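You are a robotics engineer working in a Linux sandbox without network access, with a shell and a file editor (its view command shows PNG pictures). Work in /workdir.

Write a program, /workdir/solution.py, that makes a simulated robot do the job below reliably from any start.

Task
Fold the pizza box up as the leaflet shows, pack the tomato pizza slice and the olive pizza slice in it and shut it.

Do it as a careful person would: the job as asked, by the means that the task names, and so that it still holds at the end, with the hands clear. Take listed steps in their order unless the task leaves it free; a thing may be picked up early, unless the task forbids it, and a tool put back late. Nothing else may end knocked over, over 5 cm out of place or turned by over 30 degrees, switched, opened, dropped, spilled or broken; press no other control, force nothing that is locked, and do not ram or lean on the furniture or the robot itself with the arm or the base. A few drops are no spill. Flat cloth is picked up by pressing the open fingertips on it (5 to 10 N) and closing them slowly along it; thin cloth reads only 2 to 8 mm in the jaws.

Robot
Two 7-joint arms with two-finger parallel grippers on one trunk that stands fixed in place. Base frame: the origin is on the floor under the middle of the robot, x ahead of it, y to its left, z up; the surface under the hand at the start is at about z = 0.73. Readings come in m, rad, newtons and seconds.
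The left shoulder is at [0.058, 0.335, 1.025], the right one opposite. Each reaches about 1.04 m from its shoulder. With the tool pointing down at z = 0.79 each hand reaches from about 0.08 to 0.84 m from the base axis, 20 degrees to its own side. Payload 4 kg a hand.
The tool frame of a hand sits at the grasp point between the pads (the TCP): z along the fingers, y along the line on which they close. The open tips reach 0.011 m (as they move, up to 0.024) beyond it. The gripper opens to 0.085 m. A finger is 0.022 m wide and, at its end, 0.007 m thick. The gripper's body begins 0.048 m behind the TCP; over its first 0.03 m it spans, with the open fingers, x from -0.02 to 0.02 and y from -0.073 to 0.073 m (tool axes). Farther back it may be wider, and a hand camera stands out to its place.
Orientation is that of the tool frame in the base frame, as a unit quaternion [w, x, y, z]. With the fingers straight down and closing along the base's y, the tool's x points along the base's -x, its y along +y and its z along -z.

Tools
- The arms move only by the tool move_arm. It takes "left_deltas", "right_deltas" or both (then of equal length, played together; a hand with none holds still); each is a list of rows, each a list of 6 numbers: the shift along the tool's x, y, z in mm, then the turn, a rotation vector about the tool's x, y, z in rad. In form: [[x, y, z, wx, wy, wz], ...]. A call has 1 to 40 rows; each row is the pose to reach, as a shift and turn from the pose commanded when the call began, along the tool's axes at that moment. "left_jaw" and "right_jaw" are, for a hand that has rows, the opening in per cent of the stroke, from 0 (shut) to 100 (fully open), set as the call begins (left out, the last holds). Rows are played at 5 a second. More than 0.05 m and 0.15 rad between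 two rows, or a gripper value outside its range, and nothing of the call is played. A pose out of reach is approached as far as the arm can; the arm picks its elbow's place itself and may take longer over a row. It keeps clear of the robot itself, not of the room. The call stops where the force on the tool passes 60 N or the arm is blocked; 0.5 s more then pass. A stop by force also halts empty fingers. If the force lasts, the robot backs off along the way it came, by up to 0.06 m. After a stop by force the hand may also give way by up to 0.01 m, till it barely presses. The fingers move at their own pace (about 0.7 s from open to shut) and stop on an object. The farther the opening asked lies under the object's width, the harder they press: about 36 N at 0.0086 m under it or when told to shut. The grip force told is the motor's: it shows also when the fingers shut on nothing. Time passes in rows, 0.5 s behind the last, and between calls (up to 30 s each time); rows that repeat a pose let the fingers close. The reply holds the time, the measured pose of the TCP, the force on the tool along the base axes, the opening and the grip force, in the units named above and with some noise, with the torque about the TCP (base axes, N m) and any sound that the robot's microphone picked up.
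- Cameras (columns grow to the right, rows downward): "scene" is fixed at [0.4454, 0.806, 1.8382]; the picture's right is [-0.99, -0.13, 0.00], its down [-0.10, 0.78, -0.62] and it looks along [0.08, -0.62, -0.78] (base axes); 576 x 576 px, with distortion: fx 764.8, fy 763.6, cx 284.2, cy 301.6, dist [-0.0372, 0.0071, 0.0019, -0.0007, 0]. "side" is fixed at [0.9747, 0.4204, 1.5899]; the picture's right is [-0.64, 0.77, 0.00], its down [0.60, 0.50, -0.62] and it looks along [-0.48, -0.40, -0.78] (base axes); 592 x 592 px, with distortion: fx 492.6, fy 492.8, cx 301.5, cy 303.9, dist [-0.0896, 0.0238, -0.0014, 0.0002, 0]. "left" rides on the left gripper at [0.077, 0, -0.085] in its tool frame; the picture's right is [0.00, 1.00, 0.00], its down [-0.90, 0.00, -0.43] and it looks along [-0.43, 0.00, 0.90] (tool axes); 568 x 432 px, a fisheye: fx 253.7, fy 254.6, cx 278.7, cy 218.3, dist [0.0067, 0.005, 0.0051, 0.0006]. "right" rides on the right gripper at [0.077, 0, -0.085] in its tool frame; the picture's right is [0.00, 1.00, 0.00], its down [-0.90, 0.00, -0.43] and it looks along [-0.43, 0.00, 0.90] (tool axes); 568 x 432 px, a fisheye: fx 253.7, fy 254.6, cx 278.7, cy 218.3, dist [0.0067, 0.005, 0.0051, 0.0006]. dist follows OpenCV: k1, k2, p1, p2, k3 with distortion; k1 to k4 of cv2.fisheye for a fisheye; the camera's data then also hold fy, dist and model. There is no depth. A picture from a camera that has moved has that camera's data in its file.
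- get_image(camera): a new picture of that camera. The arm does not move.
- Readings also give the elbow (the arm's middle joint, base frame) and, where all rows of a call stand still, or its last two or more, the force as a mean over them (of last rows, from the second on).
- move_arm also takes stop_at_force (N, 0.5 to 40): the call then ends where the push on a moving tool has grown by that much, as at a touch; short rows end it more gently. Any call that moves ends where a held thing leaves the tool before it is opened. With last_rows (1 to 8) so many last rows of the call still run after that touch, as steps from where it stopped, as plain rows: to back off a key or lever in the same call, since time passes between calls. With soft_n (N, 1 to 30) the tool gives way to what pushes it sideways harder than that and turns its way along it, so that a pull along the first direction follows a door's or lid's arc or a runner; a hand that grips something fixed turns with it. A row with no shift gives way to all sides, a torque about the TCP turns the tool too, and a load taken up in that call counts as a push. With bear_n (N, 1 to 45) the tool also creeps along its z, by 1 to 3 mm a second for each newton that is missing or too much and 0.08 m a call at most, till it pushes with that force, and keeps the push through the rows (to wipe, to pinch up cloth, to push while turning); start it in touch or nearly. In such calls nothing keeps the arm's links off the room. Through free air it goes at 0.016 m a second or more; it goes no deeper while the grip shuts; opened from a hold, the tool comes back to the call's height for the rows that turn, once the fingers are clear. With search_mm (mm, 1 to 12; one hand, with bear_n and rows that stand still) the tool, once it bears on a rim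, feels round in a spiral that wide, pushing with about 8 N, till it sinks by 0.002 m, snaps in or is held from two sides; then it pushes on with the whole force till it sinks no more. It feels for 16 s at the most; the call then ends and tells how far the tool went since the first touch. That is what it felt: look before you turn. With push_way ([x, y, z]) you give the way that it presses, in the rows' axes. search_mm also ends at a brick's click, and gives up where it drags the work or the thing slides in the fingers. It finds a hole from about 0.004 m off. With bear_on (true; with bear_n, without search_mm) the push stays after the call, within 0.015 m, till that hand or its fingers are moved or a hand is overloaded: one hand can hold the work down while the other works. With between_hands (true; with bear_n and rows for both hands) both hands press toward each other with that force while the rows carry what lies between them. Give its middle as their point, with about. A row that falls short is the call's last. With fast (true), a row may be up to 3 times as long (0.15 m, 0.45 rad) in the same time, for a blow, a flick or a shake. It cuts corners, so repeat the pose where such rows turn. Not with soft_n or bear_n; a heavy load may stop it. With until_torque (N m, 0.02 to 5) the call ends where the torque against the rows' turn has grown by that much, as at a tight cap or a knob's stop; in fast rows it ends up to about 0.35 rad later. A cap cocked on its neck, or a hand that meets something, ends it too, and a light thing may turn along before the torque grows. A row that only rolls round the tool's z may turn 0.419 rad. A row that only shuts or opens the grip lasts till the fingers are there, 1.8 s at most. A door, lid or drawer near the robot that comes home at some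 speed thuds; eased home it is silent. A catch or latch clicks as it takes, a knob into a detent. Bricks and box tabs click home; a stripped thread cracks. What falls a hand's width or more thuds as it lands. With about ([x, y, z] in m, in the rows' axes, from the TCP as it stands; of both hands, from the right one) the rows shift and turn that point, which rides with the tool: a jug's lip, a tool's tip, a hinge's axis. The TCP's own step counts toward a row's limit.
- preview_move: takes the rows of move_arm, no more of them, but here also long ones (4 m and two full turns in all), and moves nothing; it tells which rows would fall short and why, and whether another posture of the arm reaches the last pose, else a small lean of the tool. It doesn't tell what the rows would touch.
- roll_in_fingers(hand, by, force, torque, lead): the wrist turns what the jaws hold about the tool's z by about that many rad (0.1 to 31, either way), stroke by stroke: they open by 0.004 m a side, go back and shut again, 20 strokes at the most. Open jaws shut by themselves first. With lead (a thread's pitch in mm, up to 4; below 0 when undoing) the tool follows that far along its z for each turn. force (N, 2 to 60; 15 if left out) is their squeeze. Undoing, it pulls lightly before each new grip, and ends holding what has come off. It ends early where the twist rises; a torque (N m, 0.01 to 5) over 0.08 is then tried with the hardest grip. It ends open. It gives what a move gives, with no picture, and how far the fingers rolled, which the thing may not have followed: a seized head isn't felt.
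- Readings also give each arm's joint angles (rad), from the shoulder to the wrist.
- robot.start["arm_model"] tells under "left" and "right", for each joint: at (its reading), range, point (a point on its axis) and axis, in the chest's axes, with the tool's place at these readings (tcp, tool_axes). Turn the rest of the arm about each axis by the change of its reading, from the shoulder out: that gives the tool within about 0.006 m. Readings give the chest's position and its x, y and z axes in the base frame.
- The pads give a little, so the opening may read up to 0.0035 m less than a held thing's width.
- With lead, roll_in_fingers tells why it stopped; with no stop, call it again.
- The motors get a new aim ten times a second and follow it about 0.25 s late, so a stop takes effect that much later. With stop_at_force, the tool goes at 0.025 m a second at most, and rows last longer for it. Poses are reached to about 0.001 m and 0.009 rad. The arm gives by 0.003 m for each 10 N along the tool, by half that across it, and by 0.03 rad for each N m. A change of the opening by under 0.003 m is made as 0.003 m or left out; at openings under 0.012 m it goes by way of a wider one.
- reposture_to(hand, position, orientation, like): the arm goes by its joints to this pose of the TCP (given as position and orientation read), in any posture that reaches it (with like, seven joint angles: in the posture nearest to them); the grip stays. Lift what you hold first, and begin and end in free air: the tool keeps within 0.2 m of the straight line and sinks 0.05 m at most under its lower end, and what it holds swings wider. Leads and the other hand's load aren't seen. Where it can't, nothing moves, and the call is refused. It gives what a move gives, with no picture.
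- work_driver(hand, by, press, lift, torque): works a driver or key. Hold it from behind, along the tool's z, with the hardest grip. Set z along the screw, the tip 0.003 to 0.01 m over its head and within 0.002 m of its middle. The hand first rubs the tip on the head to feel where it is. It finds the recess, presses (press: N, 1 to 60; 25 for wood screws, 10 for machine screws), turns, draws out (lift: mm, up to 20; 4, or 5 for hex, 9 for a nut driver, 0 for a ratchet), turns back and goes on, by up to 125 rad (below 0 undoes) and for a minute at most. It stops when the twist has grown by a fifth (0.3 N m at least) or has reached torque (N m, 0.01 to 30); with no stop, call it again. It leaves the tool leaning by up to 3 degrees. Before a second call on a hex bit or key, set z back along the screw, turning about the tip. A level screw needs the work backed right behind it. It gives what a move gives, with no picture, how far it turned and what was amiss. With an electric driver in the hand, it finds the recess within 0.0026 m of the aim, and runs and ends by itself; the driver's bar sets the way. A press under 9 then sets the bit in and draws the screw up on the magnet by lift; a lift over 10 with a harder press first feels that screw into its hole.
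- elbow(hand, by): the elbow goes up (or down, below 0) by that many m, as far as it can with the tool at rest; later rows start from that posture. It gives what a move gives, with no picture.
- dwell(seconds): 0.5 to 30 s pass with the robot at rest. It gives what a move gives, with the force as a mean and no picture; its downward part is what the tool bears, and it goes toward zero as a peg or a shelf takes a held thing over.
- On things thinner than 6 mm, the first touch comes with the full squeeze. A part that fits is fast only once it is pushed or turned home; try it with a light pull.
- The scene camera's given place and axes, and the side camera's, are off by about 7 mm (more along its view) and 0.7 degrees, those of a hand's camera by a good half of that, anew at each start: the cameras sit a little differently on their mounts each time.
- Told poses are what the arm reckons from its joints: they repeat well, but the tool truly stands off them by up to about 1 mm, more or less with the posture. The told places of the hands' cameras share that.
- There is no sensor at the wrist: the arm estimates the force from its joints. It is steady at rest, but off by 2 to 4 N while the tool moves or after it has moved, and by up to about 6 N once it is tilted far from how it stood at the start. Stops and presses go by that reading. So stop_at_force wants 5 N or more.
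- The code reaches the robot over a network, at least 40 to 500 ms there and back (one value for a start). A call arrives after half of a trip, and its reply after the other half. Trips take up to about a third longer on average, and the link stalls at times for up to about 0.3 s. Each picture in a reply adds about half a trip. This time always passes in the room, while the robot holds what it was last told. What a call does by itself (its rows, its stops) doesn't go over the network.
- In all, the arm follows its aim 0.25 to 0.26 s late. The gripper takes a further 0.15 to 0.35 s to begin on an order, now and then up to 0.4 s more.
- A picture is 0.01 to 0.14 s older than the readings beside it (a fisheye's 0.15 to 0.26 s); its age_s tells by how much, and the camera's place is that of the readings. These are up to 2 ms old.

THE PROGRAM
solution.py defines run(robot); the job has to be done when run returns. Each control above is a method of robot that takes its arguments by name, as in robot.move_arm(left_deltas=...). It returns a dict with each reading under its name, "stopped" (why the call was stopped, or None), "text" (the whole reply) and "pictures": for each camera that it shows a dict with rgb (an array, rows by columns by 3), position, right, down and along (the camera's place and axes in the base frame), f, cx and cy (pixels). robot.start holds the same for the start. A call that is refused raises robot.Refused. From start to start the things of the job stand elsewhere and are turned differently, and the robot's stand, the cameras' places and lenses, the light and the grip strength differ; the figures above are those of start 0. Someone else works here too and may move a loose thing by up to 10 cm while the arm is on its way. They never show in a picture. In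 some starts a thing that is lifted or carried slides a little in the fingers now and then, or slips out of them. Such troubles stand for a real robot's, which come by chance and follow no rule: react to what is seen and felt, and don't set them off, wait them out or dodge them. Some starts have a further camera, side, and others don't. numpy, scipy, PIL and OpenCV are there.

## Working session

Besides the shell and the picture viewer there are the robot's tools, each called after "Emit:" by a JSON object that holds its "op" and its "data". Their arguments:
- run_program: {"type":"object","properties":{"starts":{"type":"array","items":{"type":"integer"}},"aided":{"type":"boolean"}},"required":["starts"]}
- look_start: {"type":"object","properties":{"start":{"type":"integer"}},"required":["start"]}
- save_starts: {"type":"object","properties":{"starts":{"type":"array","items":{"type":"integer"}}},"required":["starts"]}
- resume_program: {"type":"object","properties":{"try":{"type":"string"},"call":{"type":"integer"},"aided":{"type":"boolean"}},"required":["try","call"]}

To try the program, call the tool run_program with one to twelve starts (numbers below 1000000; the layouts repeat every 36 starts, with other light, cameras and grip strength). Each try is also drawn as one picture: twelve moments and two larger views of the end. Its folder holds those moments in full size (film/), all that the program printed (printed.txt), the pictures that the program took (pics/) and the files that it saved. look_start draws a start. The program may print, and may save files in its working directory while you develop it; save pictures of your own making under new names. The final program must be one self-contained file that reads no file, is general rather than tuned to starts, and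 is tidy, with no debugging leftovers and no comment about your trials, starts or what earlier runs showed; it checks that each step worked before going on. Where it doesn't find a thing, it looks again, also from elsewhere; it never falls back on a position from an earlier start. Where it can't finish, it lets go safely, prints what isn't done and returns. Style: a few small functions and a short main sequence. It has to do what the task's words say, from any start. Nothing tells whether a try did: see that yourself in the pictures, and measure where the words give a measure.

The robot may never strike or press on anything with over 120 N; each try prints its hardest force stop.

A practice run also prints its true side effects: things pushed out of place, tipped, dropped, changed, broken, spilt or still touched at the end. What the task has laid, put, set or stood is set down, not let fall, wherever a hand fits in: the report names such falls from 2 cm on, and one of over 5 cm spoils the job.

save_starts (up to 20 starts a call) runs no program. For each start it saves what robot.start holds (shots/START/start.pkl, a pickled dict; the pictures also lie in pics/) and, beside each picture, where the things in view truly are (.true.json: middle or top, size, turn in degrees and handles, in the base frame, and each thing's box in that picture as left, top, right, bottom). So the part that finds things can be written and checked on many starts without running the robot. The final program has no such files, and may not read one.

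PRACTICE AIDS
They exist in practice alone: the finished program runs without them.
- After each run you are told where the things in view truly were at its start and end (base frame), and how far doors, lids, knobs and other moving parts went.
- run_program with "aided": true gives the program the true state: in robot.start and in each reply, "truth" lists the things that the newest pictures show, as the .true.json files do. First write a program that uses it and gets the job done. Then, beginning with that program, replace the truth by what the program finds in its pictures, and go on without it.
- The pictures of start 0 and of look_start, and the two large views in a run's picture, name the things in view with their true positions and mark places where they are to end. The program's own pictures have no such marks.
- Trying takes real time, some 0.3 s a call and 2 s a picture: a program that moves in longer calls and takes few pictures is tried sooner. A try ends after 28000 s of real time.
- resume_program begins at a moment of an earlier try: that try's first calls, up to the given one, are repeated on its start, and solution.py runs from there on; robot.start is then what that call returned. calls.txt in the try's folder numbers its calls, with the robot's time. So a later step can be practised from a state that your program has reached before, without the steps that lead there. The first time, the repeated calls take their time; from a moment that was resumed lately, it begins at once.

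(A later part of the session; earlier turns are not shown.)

```bash
cd /workdir; cat p/d_arm.py p/e_job.py
```

```text
# ---------------------------------------------------------------- moving

LOWEST_AZIMUTH = {"left": 150, "right": -150}  # each wrist turns once round from here
SHOULDERS = {"left": np.array([58, 335, 1025]), "right": np.array([58, -335, 1025])}
REACH, HAND = 705, 330  # from the shoulder to the wrist, and on to the tips
ELBOW_UP = [0.3, 0.3, 0.0, 1.55, 0.0, 1.35, -0.3]


def lean_and_azimuth(hand, pose):
    """How a hand leans from the vertical, as a rotation vector, and where its camera points."""
    axis = np.cross(-Z, pose[:3, 2])
    lean = axis / (np.linalg.norm(axis) + 1e-12) * np.degrees(np.arctan2(np.linalg.norm(axis), -pose[2, 2]))
    x, y = (turn(-lean) @ pose)[:2, 0]
    return np.r_[lean, wrap(np.degrees(np.arctan2(y, x)), LOWEST_AZIMUTH[hand])]


def overhead(hand, spot, height, camera=0):
    """An upright hand at this height over a spot of the table, or as near to it as the arm reaches."""
    shoulder = SHOULDERS[hand]
    way, reach = spot - shoulder[:2], np.sqrt(REACH ** 2 - (TABLE + height + HAND - shoulder[2]) ** 2)
    return finger((*shoulder[:2] + way * min(1, reach / np.linalg.norm(way)), TABLE + height), camera)


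def raised(hand, pose, height):
    """The pose with the fingers about this high over the table, and drawn in if the arm is stretched."""
    arm, up = apply(pose, (24 - HAND) * Z) - SHOULDERS[hand], max(TABLE + height + 24 - pose[2, 3], 0)
    level = np.sqrt(max(np.linalg.norm(arm) - 3, REACH) ** 2 - (arm[2] + up) ** 2)
    return shift((*min(level / np.linalg.norm(arm[:2]) - 1, 0) * arm[:2], up)) @ pose


class Arms:
    """Leads the hands along paths of poses in the base frame."""

    def __init__(self, robot):
        self.robot, self.reading, self.clicks = robot, robot.start, 0
        self.aim = {hand: self.felt(hand) for hand in HANDS}

    def call(self, control, **arguments):
        try:
            self.reading = getattr(self.robot, control)(**arguments)
        except self.robot.Refused as refusal:
            raise Trouble(refusal) from refusal
        self.clicks += sum(line.count("click") for line in self.reading["text"].split("\n") if "heard" in line)

    def felt(self, hand):
        pose = shift(1000 * np.array(self.reading[f"{hand}_position"]))
        pose[:3, :3] = Rotation.from_quat(np.roll(self.reading[f"{hand}_orientation"], -1)).as_matrix()
        return pose

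    def gap(self, hand):
        return 1000 * self.reading[f"{hand}_gripper_width"]

    def rows(self, paths, speed, spin):
        rows, last = [], self.aim
        for poses in zip(*(np.reshape(path, (-1, 4, 4)) for path in paths.values())):
            steps = {hand: np.linalg.inv(last[hand]) @ pose for hand, pose in zip(paths, poses)}
            seconds = max(max(np.linalg.norm(step[:3, 3]) / speed, np.linalg.norm(turn_of(step)) / spin)
                          for step in steps.values())
            count = max(1, int(np.ceil(5 * seconds)))
            rows += [{hand: last[hand] @ shift(step[:3, 3] * k / count) @ turn(turn_of(step) * k / count)
                      for hand, step in steps.items()} for k in range(1, count + 1)]
            last = rows[-1]
        return rows

    def play(self, rows, gap, options):
        for hand in rows[0]:
            steps = [np.linalg.inv(self.aim[hand]) @ row[hand] for row in rows]
            options[f"{hand}_deltas"] = [[*step[:3, 3], *np.radians(turn_of(step))] for step in steps]
            if gap is not None:
                options[f"{hand}_jaw"] = gap / 0.85
        self.call("move_arm", **options)
        return self.reading["stopped"]

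    def move(self, paths, speed=200, spin=38, gap=None, rest=0, pushing=False, **options):
        """Follow a pose or a list of poses with each hand named in `paths`; False if stopped at a touch.

        A hand that is `pushing` may lag behind its aim. One that is free and ends off its aim
        shows that the robot's own aim has shifted, as it does in bearing down."""
        rows = self.rows(paths, speed, spin)
        rows += rows[-1:] * rest
        while rows:
            batch, rows = rows[:40], rows[40:]
            stopped, gap = self.play(batch, gap, dict(options)), None
            for hand, pose in batch[-1].items():
                miss = self.felt(hand)[:3, 3] - pose[:3, 3]
                short = f"{hand} hand out of reach" in self.reading["text"] and np.linalg.norm(miss) > 4
                self.aim[hand] = self.felt(hand) if stopped or short else \
                    shift(miss * (abs(miss) > 2) * (not pushing)) @ pose
                stopped = stopped or short and f"the {hand} hand cannot reach"
            if stopped and "left the tool" in stopped:
                row = re.search(r"row (\d+)", stopped)
                rest_of_path = batch[int(row[1]) - 1 if row else -1:] + rows
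                rows = self.rows({hand: [row[hand] for row in rest_of_path] for hand in paths}, 200, 40)
            elif stopped and "stop_at_force" in options:
                return False
            elif stopped:
                raise Trouble(stopped)
        return True

    def travel(self, goals, **options):
        """Go through free air, turning each wrist the way that its joint allows."""
        for last_try in (False, True):
            paths = {}
            for hand, goal in goals.items():
                ends = [np.r_[pose[:3, 3], lean_and_azimuth(hand, pose)] for pose in (self.aim[hand], goal)]
                paths[hand] = [shift(v[:3]) @ turn(v[3:6]) @ turn(v[6] * Z) @ turn(180 * X)
                               for v in np.linspace(*ends, 4)[1:]]
            try:
                return self.move(paths, **options)
            except Trouble as trouble:
                if last_try or "cannot reach" not in str(trouble):
                    raise

    def lift(self, hands, height=120, speed=200):
        self.move({hand: raised(hand, self.aim[hand], height) for hand in hands}, speed)

    def grip(self, hand, gap, rest=4):
        self.move({hand: self.aim[hand]}, gap=gap, rest=rest, pushing=True)

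    def grip_slice(self, hand):
        """The jaws move by whole mm and squeeze hard if they end short, so ask for just under a whole number."""
        self.grip(hand, 57.7)
        self.grip(hand, self.gap(hand) - 8.85, 6)

    def holds_slice(self, hand):
        return 40 < self.gap(hand) < 57 and self.reading[f"{hand}_grasp_force"] > 0.3

    def let_go(self):
        """Open the jaws that hold something; a slice is set down first."""
        for hand in HANDS:
            if self.holds_slice(hand):
                down = shift((TABLE + 26 - self.aim[hand][2, 3]) * Z) @ self.aim[hand]
                self.move({hand: down}, 25, pushing=True, stop_at_force=8)
            if self.gap(hand) > 0.8:
                self.grip(hand, min(self.gap(hand) + 20, 85))

    def wait(self, seconds):
        self.call("dwell", seconds=seconds)

    def bear(self, hand, newtons=30):
        """Press straight down, and keep pressing until the hand is moved."""
        self.move({hand: self.aim[hand]}, rest=4, pushing=True,
                  bear_n=newtons, bear_on=True, push_way=list(-self.aim[hand][2, :3]))

    def reposture(self, hand, pose, like):
        quaternion = np.roll(Rotation.from_matrix(pose[:3, :3]).as_quat(), 1)
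        self.call("reposture_to", hand=hand, position=list(pose[:3, 3] / 1000),
                  orientation=list(quaternion), like=list(like))
        self.aim[hand] = self.felt(hand)


# ---------------------------------------------------------------- what is known of the table

class Job:
    """The arms, the cameras and what has been seen of the box."""

    def __init__(self, robot):
        self.robot, self.arms = robot, Arms(robot)
        self.mounts, self.whites = dict.fromkeys(HANDS, np.zeros(6)), {}
        self.place, self.angles = np.array([450.0, -150, 180]), dict.fromkeys(PANELS, 0)
        self.edge, self.slices, self.clearance = None, [], 200

    @property
    def box(self):
        return on_table(*self.place)

    @property
    def board(self):
        """The y at which the board under the slices begins."""
        return min(apply(on_table(*piece.place), SLICE)[:, 1].min() for piece in self.slices) - 22

    def at(self, tip, camera=180, lean=0, gap=0):
        """A finger's pose, given in the box frame."""
        return self.box @ finger(tip, camera, lean, gap)

    def view(self, hand):
        picture = self.robot.get_image(camera=hand)["pictures"][hand]
        if hand not in self.whites:
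            self.whites[hand] = table_tint(picture)
        return View(hand, picture, self.mounts[hand], self.whites[hand])

    def locate(self, views, hinges=()):
        """The box's place, its angles and how many points of its rim are seen; a new place has to fit clearly better."""
        best = (self.place, self.angles, -20)
        found = search_box(views, self.place, self.angles, self.place[2] + np.arange(-40, 41, 4))
        for place, reaches in ((self.place, (9, 7, 6)), (found, (24, 16, 10, 6))):
            angles = search_angles(views, place, self.angles, hinges)
            place, angles, _, misses = fit_box(views, place, angles, reaches)
            if (misses < 2).sum() > 1.1 * best[2] + 12:
                best = (place, angles, (misses < 2).sum())
        return best

    def see(self, hands, hinges=()):
        """Find the box and the angles of these hinges from where the hands are."""
        place, angles, seen = self.locate([self.view(hand) for hand in hands], hinges)
        if seen < 50 * len(hands):
            raise Trouble("the box is not seen")
        self.place = place
        self.angles.update({name: angles[name] for name in hinges})

    def look(self, hinges=()):
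        """Clear the box with both hands and see it from above; if that fails, from higher up and farther apart."""
        for height, asides in ((self.clearance, (100, -200)), (340, (160, -240))):
            with suppress(Trouble):
                self.arms.lift(HANDS, height - 90)
                self.arms.travel({hand: overhead(hand, self.place[:2] + (-30, aside), height)
                                  for hand, aside in zip(HANDS, asides)}, gap=0)
                return self.see(HANDS, hinges)
        raise Trouble("the box is not seen")

    def hold(self, holder, spot, lean, worker, hover, camera=180):
        """Press the card down at `spot` with one hand and bring the other to the pose `hover`, from where it looks."""
        above, on = (self.at((*spot, z), camera, lean) for z in (80, 5 + 7 * abs(sin(lean))))
        self.arms.travel({holder: above, worker: hover}, gap=0)
        self.confirm(worker)
        self.arms.move({holder: on}, 120)
        self.arms.bear(holder)

    def confirm(self, hand):
        """Make sure that the box still lies where it was seen."""
        place, _, seen = self.locate([self.view(hand)])
        if seen > 35 and np.any(abs(place - self.place) > (12, 10, 4)):
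            raise Trouble("the box has moved")

    def stretch(self, spot):
        """The lean toward its own side that the left hand needs to reach this spot of the box."""
        x, y, _ = apply(self.box, (*spot, 0)) - SHOULDERS["left"]
        return -np.degrees(np.arcsin(np.clip((-y - np.sqrt(max(REACH ** 2 - x ** 2, 0))) / HAND, 0, 0.6)))


def survey_from(job, ahead, aside):
    """See the flat blank with the cameras turned both ways, which also tells how they sit on the hands."""
    views = []
    for camera in (180, 0):
        x, likes = (470, [job.robot.start[f"{hand}_joint angles"] for hand in HANDS]) if camera else \
            (job.place[0] - 20, [ELBOW_UP] * 2)
        for hand, y, like in zip(HANDS, (130, -250), likes):
            job.arms.reposture(hand, finger((x + ahead, y + aside, TABLE + 320), camera), like)
        views += [job.view(hand) for hand in HANDS]
        job.place = search_box(views[-2:], job.place, {}, range(0, 360, 4))
    place, _, mounts, misses = fit_box(views, job.place, {}, mounts=True)
    if len(misses) < 300 or np.mean(misses < 1.5) < 0.85:
        raise Trouble("the views of the blank do not agree")
    job.place, job.mounts, job.edge = place, mounts, table_edge(views, place[1])
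    job.slices = max((find_slices(view, (480, 100), 360) for view in views[::2]), key=len)
    if len(job.slices) < 2:
        raise Trouble("the slices are not both seen")


def survey(job):
    """Find the blank, the table's edge and the slices; if need be, from other places."""
    job.arms.move({hand: shift(40 * Z) @ job.arms.aim[hand] for hand in HANDS}, gap=0)
    for offset in ((0, 0), (40, 80), (-40, -50), (0, 140)):
        try:
            return survey_from(job, *offset)
        except Trouble as trouble:
            print(f"looking round: {trouble}")
    raise Trouble("the things on the table are not found")
```

```bash
cd /workdir; cat p/f_steps.py
```

```text
# ---------------------------------------------------------------- moving the box

def near(place, goal):
    return np.all(abs(np.r_[place[:2] - goal[:2], wrap(place[2] - goal[2])]) < (9, 14, 4))


def drag(job, goal):
    """Slide the flat blank under two fingers so that its middle nears `goal`; the fingers slip, so go farther."""
    middle = apply(job.box, 85 * Y)
    way = 1.2 * np.r_[goal[:2] - middle[:2], wrap(goal[2] - job.place[2])]
    way /= max(1, np.linalg.norm(way[:2]) / 170, abs(way[2]) / 45)
    apart = min(205, 100 / max(abs(sin(job.place[2])), 0.1))

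    def fingers(share, z):
        moved = shift(middle + share * np.r_[way[:2], 0]) @ turn(share * way[2] * Z)
        return {hand: finger(apply(moved, (0, side * apart, z)), 0, 12 * side) for hand, side in zip(HANDS, (1, -1))}
    job.arms.travel(fingers(0, 60), gap=0)
    job.arms.move(fingers(0, 10), 120)
    job.arms.move(fingers(0, -5), 40, pushing=True)
    stroke = [fingers(share, -5) for share in np.linspace(0.2, 1, 5)]
    job.arms.move({hand: [poses[hand] for poses in stroke] for hand in HANDS}, 50, pushing=True)


def board_on_blank(job):
    """The pose of the board, x along the gap between its slices, if it lies on the blank."""
    if len(job.slices) == 2:
        first, second = (piece.place for piece in job.slices)
        across = second - first
        board = on_table(*(first + second)[:2] / 2, wrap(np.degrees(np.arctan2(-across[0], across[1])), 215, 180))
        places = grid(board[:2, 3], 150, 3)
        under = paint([apply(board, np.sign(SLICE) * 88)[:, :2]], places)
        card = paint([corners[:, :2] for corners in folded(job.box, {})], places)
        if 75 < np.linalg.norm(across[:2]) < 100 and (under * card).any():
            return board


def pull_from_under(job, board):
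    """Hold the board down between its slices, at the end farther from the blank, and draw the blank away."""
    middle = apply(job.box, 85 * Y)
    end = 50 * np.sign((board[:3, 3] - middle) @ board[:3, 0])

    def fingers(on_board, on_card, away=0):
        return {"left": board @ finger((end, 0, on_board), 0), "right": finger(middle + (0, -away, on_card), 0, -12)}
    job.arms.travel(fingers(80, 60), gap=0)
    job.arms.move(fingers(30, 12), 100)
    job.arms.move(fingers(10, -7), 30, pushing=True)
    job.arms.move(fingers(10, -7, 120), 40, pushing=True)


def lay_out(job):
    """Bring the blank square in front of the robot, clear of the table's edge and of the board."""
    goal = np.array([max(job.edge + 175, 355), min(job.board - 260, -50), 180])
    for _ in range(14):
        if near(job.place, goal):
            return
        if (board := board_on_blank(job)) is not None:
            pull_from_under(job, board)
        elif abs(wrap(job.place[2] - 180)) < 50:
            drag(job, goal - (0, 85, 0))
        else:
            room = np.array([job.edge + 205, goal[1] - 200, 180])
            there = np.linalg.norm(apply(job.box, 85 * Y)[:2] - room[:2]) < 60
            drag(job, room if there else np.r_[room[:2], job.place[2]])
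        job.look()
    raise Trouble("the blank does not slide into place")


def carry(job, margin):
    """Slide the tray by its front wall to beside the board, `margin` from the table's edge."""
    arms, goal = job.arms, np.array([max(job.edge, 195) + margin, min(job.board - 135, -10), 180])
    for _ in range(3):
        if near(job.place, goal):
            return
        arms.travel({"left": job.at((0, -92.3, 100), gap=40)}, gap=40)
        arms.move({"left": job.at((0, -92.3, 20), gap=40)}, 100)
        arms.move({"left": job.at((0, -92.3, 20), gap=6)}, gap=0, rest=6, pushing=True)
        if 4 < arms.gap("left") < 9:
            job.place = goal
            arms.move({"left": job.at((0, -92.3, 20), gap=6)}, 80, 17, pushing=True)
        arms.grip("left", 30)
        job.look()
    raise Trouble("the tray does not slide into place")


# ---------------------------------------------------------------- folding

class Flap:
    """An upright finger that works on a flap; its inner tip goes to places (outward, up) from the hinge."""

    def __init__(self, job, hand, hinge, outward, length, camera):
        self.job, self.hand, self.hinge, self.outward = job, hand, np.array([*hinge, 0.0]), outward
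        self.length, self.camera, self.push = length, camera, 9
        self.lean = job.stretch(hinge) if hand == "left" and outward[0] else 0

    def pose(self, out, up):
        return self.job.at(self.hinge + (out + 11) * self.outward + (up - 7 * sin(self.lean)) * Z, self.camera, self.lean)

    def go(self, places, speed=50):
        """Returns by how much the card holds the finger back at the last place."""
        arms, path = self.job.arms, [self.pose(*place) for place in places]
        arms.move({self.hand: path}, speed, pushing=True)
        return (arms.felt(self.hand) - path[-1])[:3, 3] @ self.job.box[:3, :3] @ self.outward

    def seat(self, up):
        """Set the finger on the table and aim it `push` mm into the flap's edge, wherever that is felt."""
        self.go([(self.length + 7, up), (self.length + 7, 6)], 100)
        places = [(self.length + 7, -3)]
        for _ in range(3):
            off = self.go(places + [(self.length - self.push, -3)], 40) - self.push
            if not 1.3 < abs(off) < 6.5:
                return
            self.hinge, places = self.hinge + off * self.outward, []

    def rise(self, *angles):
        return self.go([(self.length * cos(a) - self.push, 0.95 * self.length * sin(a) - 0.5) for a in angles])

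    def loosen(self):
        """Take the flat flap's edge up by friction, and seat the finger at it anew."""
        for self.push in (9, 9, 10.5, 12):
            self.seat(25)
            if self.rise(1, 2, 3.5, 5, 7.5, 10, 13, 16, 19, 22) > 3:
                return self.seat(20)
        raise Trouble("the edge does not come up")

    def fold(self, angle, top):
        """Take the flap from its present angle over to `top`, since it springs back by some 60 degrees."""
        if angle < 20:
            self.loosen()
            if self.rise(2, 4, 7, 11, 15, 19, 23) < 3:
                raise Trouble("the edge has slipped")
        else:
            self.go([(self.length + 7, 60), (self.length + 7, 4)], 100)
            self.rise(11, 17, 23)
        self.rise(28, 34, 40)
        radius = 0.8 * self.length
        arc = [(radius * cos(a) + sin(a), 0.75 + radius * sin(a) - cos(a)) for a in np.linspace(110, top, 4)]
        self.go([(1, 0.61 * self.length), *arc])
        self.job.arms.wait(10)
        self.go([*arc[-2::-1], (20, radius), (24, 75)], 60)


def fold_side(job, side):
    worker, holder, s = ("left", "right", 1) if side == "near" else ("right", "left", -1)
    flap = Flap(job, worker, (91 * s, -40), s * X, 51.5, 90 + 90 * s)
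    job.hold(holder, (-25 * s, -40 + 30 * s), 45 * s, worker, flap.pose(58, 110), flap.camera)
    flap.fold(job.angles[f"{side} side"], 154)
    job.angles.update({f"{side} back ear": -12, f"{side} front ear": -12})


def fold_ear(job, side, end):
    """Sweep an ear round to the inside. The finger must not lean over it, or its lower corner digs into the creases."""
    s, t = 1 if side == "near" else -1, 1 if end == "back" else -1
    path = np.array([(128, 134), (75, 134), (48, 120), (42, 90), (48, 66), (63.5, 56.5), (40, 58), (14, 58)]) * (s, t)
    lean = min(job.stretch(spot) for spot in path)
    if t < 0:
        worker, holding = "left", ("right", (0, 50), 30)
    elif s > 0 and not lean:
        worker, holding = "left", ("right", (-30, 195), 30)
    else:
        worker, holding, lean = "right", ("left", (0, -55), -35), 40 * (s > 0)
    poses = [job.at((*spot, 16), lean=lean) for spot in path]
    job.hold(*holding, worker, shift(85 * Z) @ poses[0])
    job.arms.move({worker: poses[0]}, 80)
    job.arms.move({worker: poses[1:6]}, 50, pushing=True)
    job.arms.wait(8)
    job.arms.move({worker: poses[6:]}, 50, pushing=True)


def straighten_sides(job):
    """Sweeping the ears has pushed the sides outward; push them upright again."""
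    for s in (1, -1):
        places = ((125, 100), (125, 30), (101, 30), (125, 30), (125, 100))
        poses = [job.at((s * x, -50, z), lean=job.stretch((s * 125, -50))) for x, z in places]
        job.arms.move({"left": poses[:2]})
        job.arms.move({"left": poses[2:3] * 3}, 40, pushing=True)
        job.arms.move({"left": poses[3:]})


def raise_front(job):
    """Lift the front's three panels by their edge, stand the wall against the ears and crease its top."""
    inner = Flap(job, "left", (0, -149), -Y, 53.5, 90)
    job.hold("right", (0, 50), 30, "left", job.at((125, -50, 110)))
    straighten_sides(job)
    job.arms.travel({"left": inner.pose(60, 120)})
    if job.angles["front wall"] < 20:
        inner.loosen()
    else:
        inner.go([(60, 100), (60, 4)], 100)
    front = Flap(job, "left", inner.hinge[:2] + (0, 54.4), -Y, 107.9, 90)
    front.rise(1, 2, 3.5, 5.5, 7.5, 10, 13, 16, 20, 24, 28, 33, 38, 44)
    arc = [(r * cos(a), r * sin(a)) for r, a in ((98, 54), (96, 72), (92, 88))]
    arc += [(3.6 + 43 * cos(a), 52 + 43 * sin(a)) for a in (135, 150, 165, 180)] + [(-36, 42)]
    front.go(arc)
    job.arms.wait(8)
    front.go([*arc[-2::-1], (75, 80), (80, 120)], 70)
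    job.angles.update({"front wall": 50, "wall top": 58, "inner wall": 8})


def lock_front(job):
    """Roll the inner wall over the ears between open jaws, hold its foot at the slots and press the tabs home."""
    arms, clicks = job.arms, job.arms.clicks

    def jaws(out, up, lean=0, gap=32):
        """The outer finger's tip lies `out` before the front wall's hinge."""
        return job.at((-55, -94.6 - out + gap / 2 * cos(lean), up + gap / 2 * sin(lean)), lean=-lean, gap=gap)
    job.hold("right", (0, 50), 30, "left", jaws(110, 110, 50), camera=0)
    arc = [jaws(80 * cos(a) + 28, 80 * sin(a) - 33, 50) for a in (45, 55, 65, 75, 85, 97, 107)]
    arms.move({"left": [jaws(105, 26, 50), arc[0]]}, 100, gap=32)
    arms.move({"left": arc}, 40, pushing=True)
    for p in ((3, 43, 35), (3, 43, 20), (2.5, 42, 0), (2.5, 30), (2, 18), (2, 6)):
        arms.move({"left": jaws(*p)}, 30, 15, pushing=True)
    arms.move({"left": jaws(2, 6, 0, 18)}, 10, gap=18, rest=2, pushing=True)
    arms.move({"left": jaws(0.75, 8, 0, 6)}, 10, gap=0, rest=6, pushing=True)
    arms.lift(["right"], 85)
    arms.move({"right": [job.at((60, -92, z), 0, 18) for z in (85, 58)]}, 100)
    arms.bear("right", 45)
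    arms.grip("left", 8, 8)
    arms.wait(2)
    arms.lift(["right"], 75)
    arms.move({"right": job.at((60, 0, 120), 0, 18)})
    arms.grip("left", 85)
    arms.move({"left": jaws(22, 25, 0, 85)}, 100)
    if arms.clicks == clicks:
        raise Trouble("the tabs have not clicked")
    job.angles.update({"wall top": 90, "inner wall": 90})


def relock_front(job):
    """Raising the back wall strains the tray, so the front may have sprung open."""
    if job.angles["front wall"] < 80:
        lock_front(job)


def fold_flap(job, top):
    flap = Flap(job, "right", (0, 328.2), Y, 44.5, 270)
    job.hold("left", (0, 195), -45, "right", flap.pose(52, 110))
    flap.fold(job.angles["flap"], top)


def lid_arc(angle):
    """Where the flap's hinge is when back wall and lid swing up together."""
    return BACK_HINGE * Y + 234 * (cos(angle) * Y + sin(angle) * Z)


def pinch(job, hand, pose):
    job.arms.move({hand: pose}, gap=0, rest=6, pushing=True)
    if not 0.8 < job.arms.gap(hand) < 4:
        raise Trouble("the flap is not in the jaws")


def raise_back(job):
    """Stand the back wall and lid up by the flap, then lay them back to fold the wings against the table."""
    arms = job.arms
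    carry(job, 165)
    if job.angles["flap"] < 60:
        fold_flap(job, 140)
        job.look(["flap"])
    job.hold("left", (0, -5), -25, "right", job.at(lid_arc(0) + 100 * Z, gap=56))
    swing = [job.at(lid_arc(a) + 10 * Z, gap=1.5) for a in (0, 5, 10, 20, 30, 40, 50, 60, 70, 80, 88)]
    arms.move({"right": swing[0]}, 100, gap=56)
    pinch(job, "right", swing[0])
    arms.move({"right": swing + swing[-1:] * 8}, 100, pushing=True)
    held = arms.gap("right") > 0.8
    if held:
        arms.move({"right": swing[::-1]}, 100, pushing=True)
    arms.grip("right", 85)
    job.angles.update({"back wall": 2, "lid": -1, "flap": 40})
    if not held:
        raise Trouble("the lid has slipped")


def fold_wing(job, side):
    carry(job, 165 if side == "near" else 115)
    worker, holder, spot, lean, s = ("left", "right", (-25, 280), 40, 1) if side == "near" else \
        ("right", "left", (0, 210), -45, -1)
    flap = Flap(job, worker, (87.3 * s, 225 if side == "near" else 245), s * X, 43.7, 180)
    job.hold(holder, spot, lean, worker, flap.pose(51, 110))
    flap.fold(job.angles[f"{side} wing"], 160)


# ---------------------------------------------------------------- packing and shutting

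SLOTS = (51, -22)


def corners_in_box(job, piece):
    return apply(np.linalg.inv(job.box) @ on_table(*piece.place), SLICE)[:, :2]


def in_tray(job, piece):
    return np.all(abs(corners_in_box(job, piece)) < (87, 92))


def slices_seen(job, spot, half, height=190, yaw=0):
    """The slices within `half` of a spot of the table, seen from above by the left hand."""
    job.arms.lift(["left"], 100)
    job.arms.travel({"left": overhead("left", apply(on_table(*spot, yaw), -55 * X)[:2], height, yaw)}, gap=0)
    return find_slices(job.view("left"), spot, half)


def next_slice(job, count):
    """The reddest of the `count` slices outside the tray, looked for on the board and around it."""
    x, y = job.place[:2]
    best = []
    for spot in (np.mean([piece.place[:2] for piece in job.slices], axis=0), (x + 20, y + 130),
                 (x + 190, job.board + 170), (x + 20, job.board + 220), (x + 150, y)):
        best = max(best, [piece for piece in slices_seen(job, spot, 170) if not in_tray(job, piece)], key=len)
        if len(best) >= count:
            break
    if not best:
        raise Trouble("no slice is seen outside the tray")
    return max(best, key=lambda piece: piece.redness)


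def pick(job, piece):
    """Look at the slice once more from close by, feel for what it lies on and take it gently by its sides."""
    arms = job.arms

    def over(z, gap):
        return on_table(*piece.place[:2], wrap(piece.place[2], 215, 180)) @ finger((0, 0, z), 0, gap=gap)
    for _ in range(3):
        aimed = piece
        seen = slices_seen(job, aimed.place[:2], 130, 110, wrap(aimed.place[2], 215, 180))
        if not seen:
            raise Trouble("the slice is not seen")
        moved = [np.linalg.norm((other.place - aimed.place)[:2]) for other in seen]
        piece = seen[np.argmin([way + 300 * abs(other.redness - aimed.redness) for way, other in zip(moved, seen)])]
        if np.linalg.norm((piece.place - aimed.place)[:2]) < 15:
            break
    arms.travel({"left": over(100, 70)}, gap=70)
    arms.move({"left": over(36, 70)}, 100)
    arms.move({"left": over(-3, 70)}, 20, stop_at_force=7)
    floor = (arms.felt("left") - over(0, 70))[2, 3]
    if floor > 19:
        raise Trouble("a finger has met the slice")
    arms.move({"left": over(floor + 3, 50)}, 40)
    arms.grip_slice("left")
    arms.lift(["left"], 70, 70)


def put(job, y):
    """Set the slice down in the tray. Jaws that feel empty stay higher, in case it has slipped and lies there."""
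    arms = job.arms
    arms.travel({"left": job.at((0, y, 68), gap=50)}, speed=120)
    lowest = 5 if arms.holds_slice("left") else 21
    arms.move({"left": job.at((0, y, lowest), gap=50)}, 25, pushing=True, stop_at_force=8)
    arms.grip("left", 58)
    arms.lift(["left"], 80, 100)


def pack(job):
    """Put the slices in the tray until both are seen lying there; one that blocks both slots is laid anew."""
    for _ in range(7):
        packed = [piece for piece in slices_seen(job, job.place[:2], 75) if in_tray(job, piece)]
        if len(packed) == 2:
            return
        taken = np.ravel([corners_in_box(job, piece)[:, 1] for piece in packed])
        free = [slot for slot in SLOTS if np.all(taken < slot - 34) or np.all(taken > slot + 34)]
        pick(job, next_slice(job, 2 - len(packed)) if free else packed[0])
        put(job, (free or SLOTS)[0])
    raise Trouble("a slice is not in the tray")


def astride(job, y, z, lean):
    """The right hand's open jaws behind the box: the lower tip lies at (y, z), the upper one bears on the lid."""
    return job.at((0, y - 40 * cos(lean), z + 40 * sin(lean)), lean=lean, gap=80)


def lift_lid(job):
    """Swing the lid half way up by its flap with the left hand."""
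    arms, nearer = job.arms, 45 * (job.stretch((0, 330)) < -35)

    def on_flap(angle, slope=None):
        """The jaws on the flap, which stands at `slope` or else in line with them."""
        tilt = max(100 + 0.6 * angle, 90 - job.stretch((nearer, 330)))
        tip = lid_arc(angle) + nearer * X + 21 * (cos(slope or tilt) * Y + sin(slope or tilt) * Z)
        return job.at(tip, lean=90 - tilt, gap=1.5)
    taking = on_flap(0, job.angles["flap"])
    arms.travel({"right": job.at((0, 410, 220), lean=12)})
    arms.travel({"left": taking @ shift(-85 * Z)}, gap=52)
    arms.move({"left": taking}, 60, pushing=True)
    pinch(job, "left", taking)
    arms.move({"left": [on_flap(a) for a in (5, 10, 20, 30, 40, 48, 55)]}, 100, pushing=True)
    if arms.gap("left") < 0.8:
        raise Trouble("the lid has slipped")


def back_lid(job):
    """Bring the right hand in behind the raised lid, which the left one lifts first if it lies flat."""
    arms, lying = job.arms, job.angles["back wall"] < 25
    if lying:
        lift_lid(job)
    arms.travel({"right": astride(job, 345, 90, 30)}, gap=80)
    arms.move({"right": [astride(job, *step) for step in ((290, 45, 48), (235, 24, 62), (209, 22, 62))]},
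              120, pushing=True)
    if lying:
        arms.grip("left", 50, 3)
        arms.move({"left": arms.aim["left"] @ shift(-62 * Z)})


def shut(job):
    """Fold the lid over against a finger at the front, tuck the flap in and press the lid home."""
    arms, job.clearance = job.arms, 320
    back_lid(job)
    arms.travel({"left": job.at((0, -150, 190), lean=-55)}, gap=0)
    arms.move({"left": [job.at((0, y, 38), lean=-60) for y in (-185, -99)]}, 100, pushing=True)
    folding = ((150, 34, 62), (110, 40, 62), (95.6, 42, 58), (95.6, 42, 42), (95.6, 42, 27))
    arms.move({"right": [astride(job, *step) for step in folding]}, 50, 20, pushing=True)
    tucking = [job.at((0, y, z), lean=-70) for y, z in ((-130, 45), (-130, 112), (-105, 92), (-93, 82), (-79, 76),
                                                       (-86.5, 63), (-125, 72))]
    arms.move({"left": tucking[:2]}, 100, pushing=True)
    arms.move({"left": tucking[2:5]}, 35, pushing=True)
    arms.move({"left": tucking[5], "right": astride(job, 95.6, 42, 17)}, 10, 7, pushing=True)
    arms.move({"left": tucking[6]}, 60, pushing=True)
    arms.move({"right": astride(job, 95.6, 42, 7.5)}, 20, 7, pushing=True)
    arms.wait(5)
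    arms.move({"right": [astride(job, 99, 45, 8), astride(job, 100, 100, 8)]}, 40)
    job.angles.update({"back wall": 90, "lid": 90, "flap": 88})


# ---------------------------------------------------------------- the job

Step = namedtuple("Step", "name action wanted")
STEPS = [
    Step("laying out the blank", lay_out, {}),
    *(Step(f"the {side} side", partial(fold_side, side=side), {f"{side} side": 72}) for side in ("near", "far")),
    *(Step(f"the {side} {end} ear", partial(fold_ear, side=side, end=end), {f"{side} {end} ear": 62})
      for side, end in (("near", "front"), ("far", "front"), ("near", "back"), ("far", "back"))),
    Step("the front wall", raise_front, {"front wall": 28}),
    Step("the inner wall", lock_front, {"front wall": 80}),
    Step("the back wall", raise_back, {"flap": 0}),
    Step("the front's lock", relock_front, {"front wall": 80}),
    *(Step(f"the {side} wing", partial(fold_wing, side=side), {f"{side} wing": 82}) for side in ("near", "far")),
    Step("the flap", partial(fold_flap, top=118), {"flap": 55}),
    Step("packing the slices", pack, {}),
    Step("shutting the lid", shut, {"lid": 84, "back wall": 75}),
]


def attempt(job, step):
    """Do a step and look whether its hinges stand as wanted; four tries."""
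    for _ in range(4):
        try:
            step.action(job)
            worked = True
        except Trouble as trouble:
            print(f"{step.name}: {trouble}")
            job.arms.let_go()
            worked = False
        if step.wanted or not worked:
            job.look(step.wanted)
        if worked and all(job.angles[name] >= least for name, least in step.wanted.items()):
            return
    raise Trouble(f"{step.name} did not work")


def run(robot):
    job, left_to_do = Job(robot), list(STEPS)
    try:
        survey(job)
        for step in STEPS:
            attempt(job, step)
            left_to_do.remove(step)
    except Trouble as trouble:
        print(f"Stopped: {trouble}. Not done: {', '.join(step.name for step in left_to_do)}.")
        with suppress(Trouble):
            job.arms.let_go()
            job.arms.lift(HANDS, 250)
```

```bash
cd /workdir; cat p/a_geo.py p/b_vis.py p/c_vis.py
```

```text
"""Fold a pizza box, pack two slices in it and shut it.

Lengths are in mm, angles in degrees, poses are 4 x 4 matrices. The box frame has its origin on
the table under the middle of the base, Y toward the lid and Z up. The box is folded with its
lid to the robot's right, so that X points at the robot.
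"""
import re
from collections import namedtuple
from contextlib import suppress
from functools import partial
from itertools import product

import cv2
import numpy as np
from scipy.optimize import least_squares
from scipy.spatial.transform import Rotation

TABLE, BENCH_END = 730.0, 450
HANDS = ("left", "right")
X, Y, Z = np.eye(3)


class Trouble(Exception):
    """A step cannot go on as planned."""


# ---------------------------------------------------------------- geometry

def sin(degrees):
    return np.sin(np.radians(degrees))


def cos(degrees):
    return np.cos(np.radians(degrees))


def wrap(degrees, lowest=-180, period=360):
    return (degrees - lowest) % period + lowest


def shift(offset):
    pose = np.eye(4)
    pose[:3, 3] = offset
    return pose


def turn(degrees):
    """The pose turned by a rotation vector."""
    pose = np.eye(4)
    pose[:3, :3] = cv2.Rodrigues(np.radians(degrees, dtype=float))[0]
    return pose


def turn_of(pose):
    return np.degrees(Rotation.from_matrix(pose[:3, :3]).as_rotvec())


def apply(pose, points):
    return np.asarray(points) @ pose[:3, :3].T + pose[:3, 3]


def on_table(x, y, yaw):
    return shift((x, y, TABLE)) @ turn(yaw * Z)


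def finger(tip, camera=180, lean=0, gap=0):
    """The tool's pose with its finger ends at `tip`, its camera toward the azimuth `camera`,
    the hand leaning toward +Y by `lean` and the jaws open by `gap`."""
    overhang = np.sqrt(57.15 ** 2 - (gap / 2 - 5.4) ** 2) - 32.4
    return shift(tip) @ turn(-lean * X) @ turn(camera * Z) @ turn(180 * X) @ shift(-overhang * Z)


# ---------------------------------------------------------------- the blank

Panel = namedtuple("Panel", "parent hinge outward outline")
BACK_HINGE, WALL, LID = 94.7, 52.0, 181.5


def strip(parent, y0, half0, y1, half1):
    """A panel that lies across the blank's middle line, hinged at y0."""
    outline = [(-half0, y0), (half0, y0), (half1, y1), (-half1, y1)]
    return Panel(parent, y0 * Y, np.sign(y1 - y0) * Y, np.array(outline, float))


def blank():
    panels = {"base": strip(None, -94.6, 91, BACK_HINGE, 91),
              "front wall": strip("base", -94.6, 90, -146.8, 90),
              "wall top": strip("front wall", -146.8, 89, -151.4, 89),
              "inner wall": strip("wall top", -151.4, 88, -201.5, 85),
              "back wall": strip("base", BACK_HINGE, 90, BACK_HINGE + WALL, 90),
              "lid": strip("back wall", BACK_HINGE + WALL, 87.3, 328.2, 87.3),
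              "flap": strip("lid", 328.2, 82, 372.4, 71)}
    side = np.array([(91, -92.2), (142, -92.2), (142, 92.2), (91, 92.2)])
    ear = np.array([(92, 92.2), (140.7, 92.2), (140.7, 129), (131, 149.6), (92, 149.6)])
    wing = np.array([(87.3, 151), (103, 159), (115, 171), (124, 186), (131, 203), (131, 305.5), (87.3, 324)])
    for name, s in (("near", 1), ("far", -1)):
        panels[f"{name} side"] = Panel("base", 91 * s * X, s * X, side * (s, 1))
        panels[f"{name} wing"] = Panel("lid", 87.3 * s * X, s * X, wing * (s, 1))
        for end, t in (("back", 1), ("front", -1)):
            panels[f"{name} {end} ear"] = Panel(f"{name} side", 92.2 * t * Y, t * Y, ear * (s, t) - (0, 1))
    return panels


PANELS = blank()


def folded(frame, angles):
    """The corners of every panel in the base frame, with the hinges at these angles."""
    poses, corners = {None: frame @ shift(0.75 * Z)}, []
    for name, panel in PANELS.items():
        poses[name] = poses[panel.parent]
        if angles.get(name):
            fold = turn(angles[name] * np.cross(panel.outward, Z))
            poses[name] = poses[name] @ shift(panel.hinge) @ fold @ shift(-panel.hinge)
        corners.append(panel.outline @ poses[name][:3, :2].T + poses[name][:3, 3])
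    return corners


# ---------------------------------------------------------------- seeing

CARD_TINT = 0.42  # by how much log(red / blue) of the card lies above that of the table
FOLDS = (90, 100, 80, 70, 60, 50, 40, 30, 20, 0, -12, -24)


def table_tint(picture):
    """The tint that is frequent in the picture together with the tint of card."""
    rgb = cv2.GaussianBlur(picture["rgb"].astype(np.float32), (0, 0), 1.5)
    rgb = rgb[rgb.min(2) > 30]
    counts, bins = np.histogram(np.log(rgb[:, 0] / rgb[:, 2]), np.arange(-0.3, 1.3, 0.02))
    counts, apart = np.convolve(counts, [1, 2, 3, 2, 1], "same"), round(CARD_TINT / 0.02)
    return bins[np.argmax(counts[:-apart] * counts[apart:].astype(float))] + 0.01


class View:
    """A picture of a hand's camera. `tint` is 0 on the table and 1 on card."""

    def __init__(self, hand, picture, mount, white):
        self.hand, self.picture, self.white = hand, picture, white
        self.told = shift(1000 * np.array(picture["position"]))
        self.told[:3, :3] = Rotation.from_matrix(
            np.column_stack([picture[axis] for axis in ("right", "down", "along")])).as_matrix()
        self.camera = self.mounted(mount)
        self.rgb = cv2.GaussianBlur(picture["rgb"].astype(np.float32), (0, 0), 0.7) + 1
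        down, across = np.indices(self.rgb.shape[:2])
        down, across = (down - picture["cy"]) / picture["f"], abs(across - picture["cx"]) / picture["f"]
        self.rgb[(down > 0.27) | (down > 0.07) & (across < 0.16)] = np.nan
        self.tint = np.minimum((np.log(self.rgb[..., 0] / self.rgb[..., 2]) - white) / CARD_TINT, 1)
        self.tint[~(self.rgb.max(2) > 22)] = np.nan

    def mounted(self, mount):
        return self.told @ shift(mount[:3]) @ turn(mount[3:])

    def sample(self, image, xy, z=TABLE):
        """The image's values at a two-dimensional array of places on a level plane."""
        rays = apply(np.linalg.inv(self.camera), np.dstack([xy, np.full(xy.shape[:2], z)]))
        radius = np.hypot(rays[..., 0], rays[..., 1]) + 1e-9
        angle = np.arctan2(radius, rays[..., 2])
        scale = angle * np.polyval([*self.picture["dist"][::-1], 1], angle ** 2) / radius
        u = self.picture["f"] * scale * rays[..., 0] + self.picture["cx"]
        v = self.picture["fy"] * scale * rays[..., 1] + self.picture["cy"]
        u[angle > 1.15] = -9
        return cv2.remap(image, np.float32(u), np.float32(v), cv2.INTER_LINEAR, borderValue=[np.nan] * 4)

    def evidence(self, xy):
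        """+1 where card is seen, -1 where the table is, 0 where neither."""
        return np.nan_to_num(np.clip(4 * self.sample(self.tint, xy) - 2, -1, 1))

    def steepness(self, xy):
        """1 straight under the camera, less where it sees the table at a slant."""
        height = self.camera[2, 3] - TABLE
        return height / np.hypot(height, np.linalg.norm(xy - self.camera[:2, 3], axis=-1))


def cast(camera, points):
    """Where the rays from a camera through these points meet the table."""
    eye = camera[:3, 3]
    return eye[:2] + (points[:, :2] - eye[:2]) * (eye[2] - TABLE) / np.maximum(eye[2] - points[:, 2:], 10)


def grid(middle, half, step):
    """Places in a square; the rows run along y."""
    offsets = np.arange(-half, half + step / 2, step)
    return np.dstack(np.meshgrid(middle[0] + offsets, middle[1] + offsets))


def paint(polygons, places):
    """1 at the places of a grid that these polygons cover."""
    mask, step = np.zeros(places.shape[:2], np.float32), places[0, 1, 0] - places[0, 0, 0]
    for polygon in polygons:
        cv2.fillConvexPoly(mask, np.int32((polygon - places[0, 0]) / step * 16), 1, shift=4)
    return mask


def silhouette(view, place, angles):
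    return [cast(view.camera, corners) for corners in folded(on_table(*place), angles)]


def best_match(evidence, places, templates):
    """The score and the (x, y, yaw) at which one of the templates, given by yaw, fits best."""
    best = (-np.inf, None)
    for yaw, template in templates:
        scores = cv2.filter2D(evidence, -1, template, borderType=cv2.BORDER_CONSTANT)
        index = np.unravel_index(scores.argmax(), scores.shape)
        if scores[index] > best[0]:
            best = (scores[index], np.array([*places[index], yaw]))
    return best


def search_box(views, place, angles, yaws):
    """The box's rough place, from where its silhouette covers the most card and the least table."""
    places = grid(place[:2], 600, 5)
    evidence = np.float32(sum(view.evidence(places) for view in views))

    def template(yaw):
        mask = sum(paint(silhouette(view, (*place[:2], yaw), angles), grid(place[:2], 400, 5)) for view in views)
        return 1.5 * mask - 0.5 * cv2.dilate(mask, np.ones((7, 7)))
    return best_match(evidence, places, ((yaw, template(yaw)) for yaw in yaws))[1]


def search_angles(views, place, angles, names):
    """The angles, with those of the named hinges chosen to explain the views best; upright ones win a tie."""
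    places = grid(apply(on_table(*place), 85 * Y), 400, 2.5)
    evidence = [view.evidence(places) * view.steepness(places) ** 3 for view in views]
    candidates = [{**angles, **dict(zip(names, folds))} for folds in product(FOLDS, repeat=len(names))]
    scores = np.array([sum((paint(silhouette(view, place, candidate), places) * seen).sum()
                           for view, seen in zip(views, evidence)) for candidate in candidates])
    return candidates[np.argmax(scores > scores.max() - 8)]


def rim():
    """Points along the edges of all panels: each lies a share of the way between two corners."""
    rows, first = [], 0
    for panel in PANELS.values():
        for i, corner in enumerate(panel.outline):
            j = (i + 1) % len(panel.outline)
            count = int(np.linalg.norm(panel.outline[j] - corner) / 7)
            rows += [(first + i, first + j, (k + 1) / (count + 1)) for k in range(count)]
        first += len(panel.outline)
    start, end, share = np.array(rows).T
    return start.astype(int), end.astype(int), share[:, None]


def rim_points(corners, which=slice(None), table=rim()):
    start, end, share = (column[which] for column in table)
    corners = np.vstack(corners)
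    along = corners[end] - corners[start]
    return corners[start] + share * along, along


def find_edges(view, place, angles, reach):
    """Where the card's edge is seen within `reach` of the silhouette.

    Returns the indices of the rim points, their outward normals and the edge in the camera's frame."""
    corners = folded(on_table(*place), angles)
    points, along = rim_points(corners)
    flat = cast(view.camera, points)
    normal = (cast(view.camera, points + along / 100) - flat)[:, ::-1] * (1, -1)
    normal /= np.linalg.norm(normal, axis=1, keepdims=True) + 1e-9
    places = grid(np.mean(flat, axis=0), 500, 2)
    mask = paint(silhouette(view, place, angles), places)

    def covered(distance):
        cells = np.rint((flat + distance * normal - places[0, 0]) / 2).astype(int).clip(0, len(mask) - 1)
        return mask[cells[:, 1], cells[:, 0]] > 0
    normal[covered(5)] *= -1
    which = np.flatnonzero(covered(-5) & ~covered(5) & ~covered(9))
    offsets = np.arange(-reach - 4, reach + 4.1, 0.5)
    profile = view.sample(view.tint, flat[which, None] + offsets[:, None] * normal[which, None])
    means = np.lib.stride_tricks.sliding_window_view(profile, 8, axis=1).mean(2)
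    inner, outer = means[:, :-9], means[:, 9:]
    drop = np.where((inner > 0.5) & (outer < 0.5), inner - outer, 0)
    weight = np.clip(drop - 0.8 * drop.max(1, keepdims=True), 0, None) + 1e-9
    offset = weight @ offsets[8:-8] / weight.sum(1)
    good = (drop.max(1) > 0.4) & (abs(offset) < reach - 1)
    edge = np.c_[flat[which] + offset[:, None] * normal[which], np.full(len(which), TABLE)]
    return which[good], normal[which[good]], apply(np.linalg.inv(view.camera), edge[good])


def fit_box(views, place, angles, reaches=(24, 16, 10, 6), mounts=None):
    """Fit the box's place and bent hinges, and the cameras' `mounts` if given, to the card's edges.

    Returns the place, the angles, the mounts and how many points of the rim agree with the fit."""
    names = [name for name in angles if angles[name]]
    first = np.r_[place, 0, [angles[name] for name in names], [0.0] * (12 if mounts else 0)]
    leeway = np.r_[99, 99, 99, 1, [10] * len(names), [4, 4, 6, 0.5, 0.5, 0.5] * (2 if mounts else 0)]

    def unpack(values):
        return values[:3], {**angles, **dict(zip(names, values[4:]))}, \
            mounts and dict(zip(HANDS, values[-12:].reshape(2, 6)))

    def misses(values, edges):
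        place, angles, mounts = unpack(values)
        corners, rows = folded(on_table(*place), angles), []
        for view, (which, normal, edge) in zip(views, edges):
            camera = view.mounted(mounts[view.hand]) if mounts else view.camera
            gap = cast(camera, apply(camera, edge)) - cast(camera, rim_points(corners, which)[0])
            rows.append((gap * normal).sum(1) - values[3])
        return np.concatenate(rows)

    def cost(values, edges, scale):
        miss = misses(values, edges) / scale
        return np.r_[(values - first) / leeway, scale * np.sign(miss) * np.sqrt(np.log1p(miss ** 2))]

    values = first
    for reach in reaches:
        edges = [find_edges(view, *unpack(values)[:2], reach) for view in views]
        values = least_squares(cost, values, args=(edges, reach / 5), x_scale=np.minimum(leeway, 4), max_nfev=20).x
        for view in views if mounts else ():
            view.camera = view.mounted(unpack(values)[2][view.hand])
    return *unpack(values), abs(misses(values, edges))


Slice = namedtuple("Slice", "place redness")
SLICE = np.array([(-62.5, -27, 0), (62.5, -27, 0), (62.5, 27, 0), (-62.5, 27, 0)])


def slice_mask(place, places, margin=0):
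    return paint([apply(on_table(*place), SLICE + margin * np.sign(SLICE))[:, :2]], places)


def slice_templates(yaws, step):
    """For each yaw, weights that give the mean over a slice less the mean around it."""
    for yaw in yaws:
        inner, outer = (slice_mask((0, 0, yaw), grid((0, 0), 84, step), margin) for margin in (-step / 2, 8))
        yield yaw, inner / inner.sum() - (outer - inner) / (outer - inner).sum()


def find_slices(view, middle, half):
    """The slices in a square of the table, told by their toppings' speckles, which are no straight edges."""
    places, found = grid(middle, half + 80, 3), []
    rgb = view.sample(view.rgb, places, TABLE + 22)
    warm = np.uint8((rgb[..., 0] > 1.3 * np.exp(view.white) * rgb[..., 2]) & (places[..., 1] < BENCH_END))
    warm = cv2.erode(cv2.morphologyEx(warm, cv2.MORPH_CLOSE, np.ones((7, 7))), np.ones((7, 7)))
    green = rgb[..., 1] / np.nanpercentile(view.rgb[..., 1], 95)
    texture = np.sqrt(np.nan_to_num(cv2.cornerMinEigenVal(np.float32(np.nan_to_num(green)), 5)).clip(0))
    speckle = np.clip(texture / 0.04 - 0.5, 0, 1) * warm
    for _ in range(4):
        score, place = best_match(speckle, places, slice_templates(range(0, 180, 9), 3))
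        if score < 0.35 or len(found) == 2:
            break
        if np.all(abs(place[:2] - middle) < half):
            found.append(measure_slice(view, place))
            place = found[-1].place
        speckle[slice_mask(place, places, 12) > 0] = 0
    return found


def measure_slice(view, place):
    """Fit a rectangle to the slice's warm colour."""
    places = grid(place[:2], 100, 1)
    rgb = view.sample(view.rgb, places, TABLE + 24)
    warmth = np.nan_to_num(rgb[..., 0] - np.exp(view.white) * rgb[..., 2])
    warmth = cv2.morphologyEx(warmth, cv2.MORPH_CLOSE, cv2.getStructuringElement(cv2.MORPH_ELLIPSE, (17, 17)))
    for spread in (16, 3):
        level = np.median(warmth[slice_mask(place, places, -8) > 0]) + 1
        evidence = np.clip(warmth / level - 0.6, 0, 0.3) * slice_mask(place, places, 24)
        place = best_match(evidence, places, slice_templates(place[2] + np.linspace(-spread, spread, 7), 1))[1]
    topping = np.nansum(rgb[slice_mask(place, places, -12) > 0], axis=0) + 1
    return Slice(place, topping[0] / topping[1])


def table_edge(views, y):
    """The x of the last long step from dark to bright in front of the robot."""
    places = grid((300, y), 400, 2)[:, 125:245]
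    light = np.log(np.vstack([view.sample(view.rgb, places)[..., 0] for view in views]))
    rise = np.ma.median(np.ma.masked_invalid(light[:, 5:] - light[:, :-5]), axis=0).filled(0)
    steps = np.flatnonzero(rise > 0.1)
    if not len(steps):
        raise Trouble("the table's edge is not seen")
    return places[0, steps[-1], 0]
```

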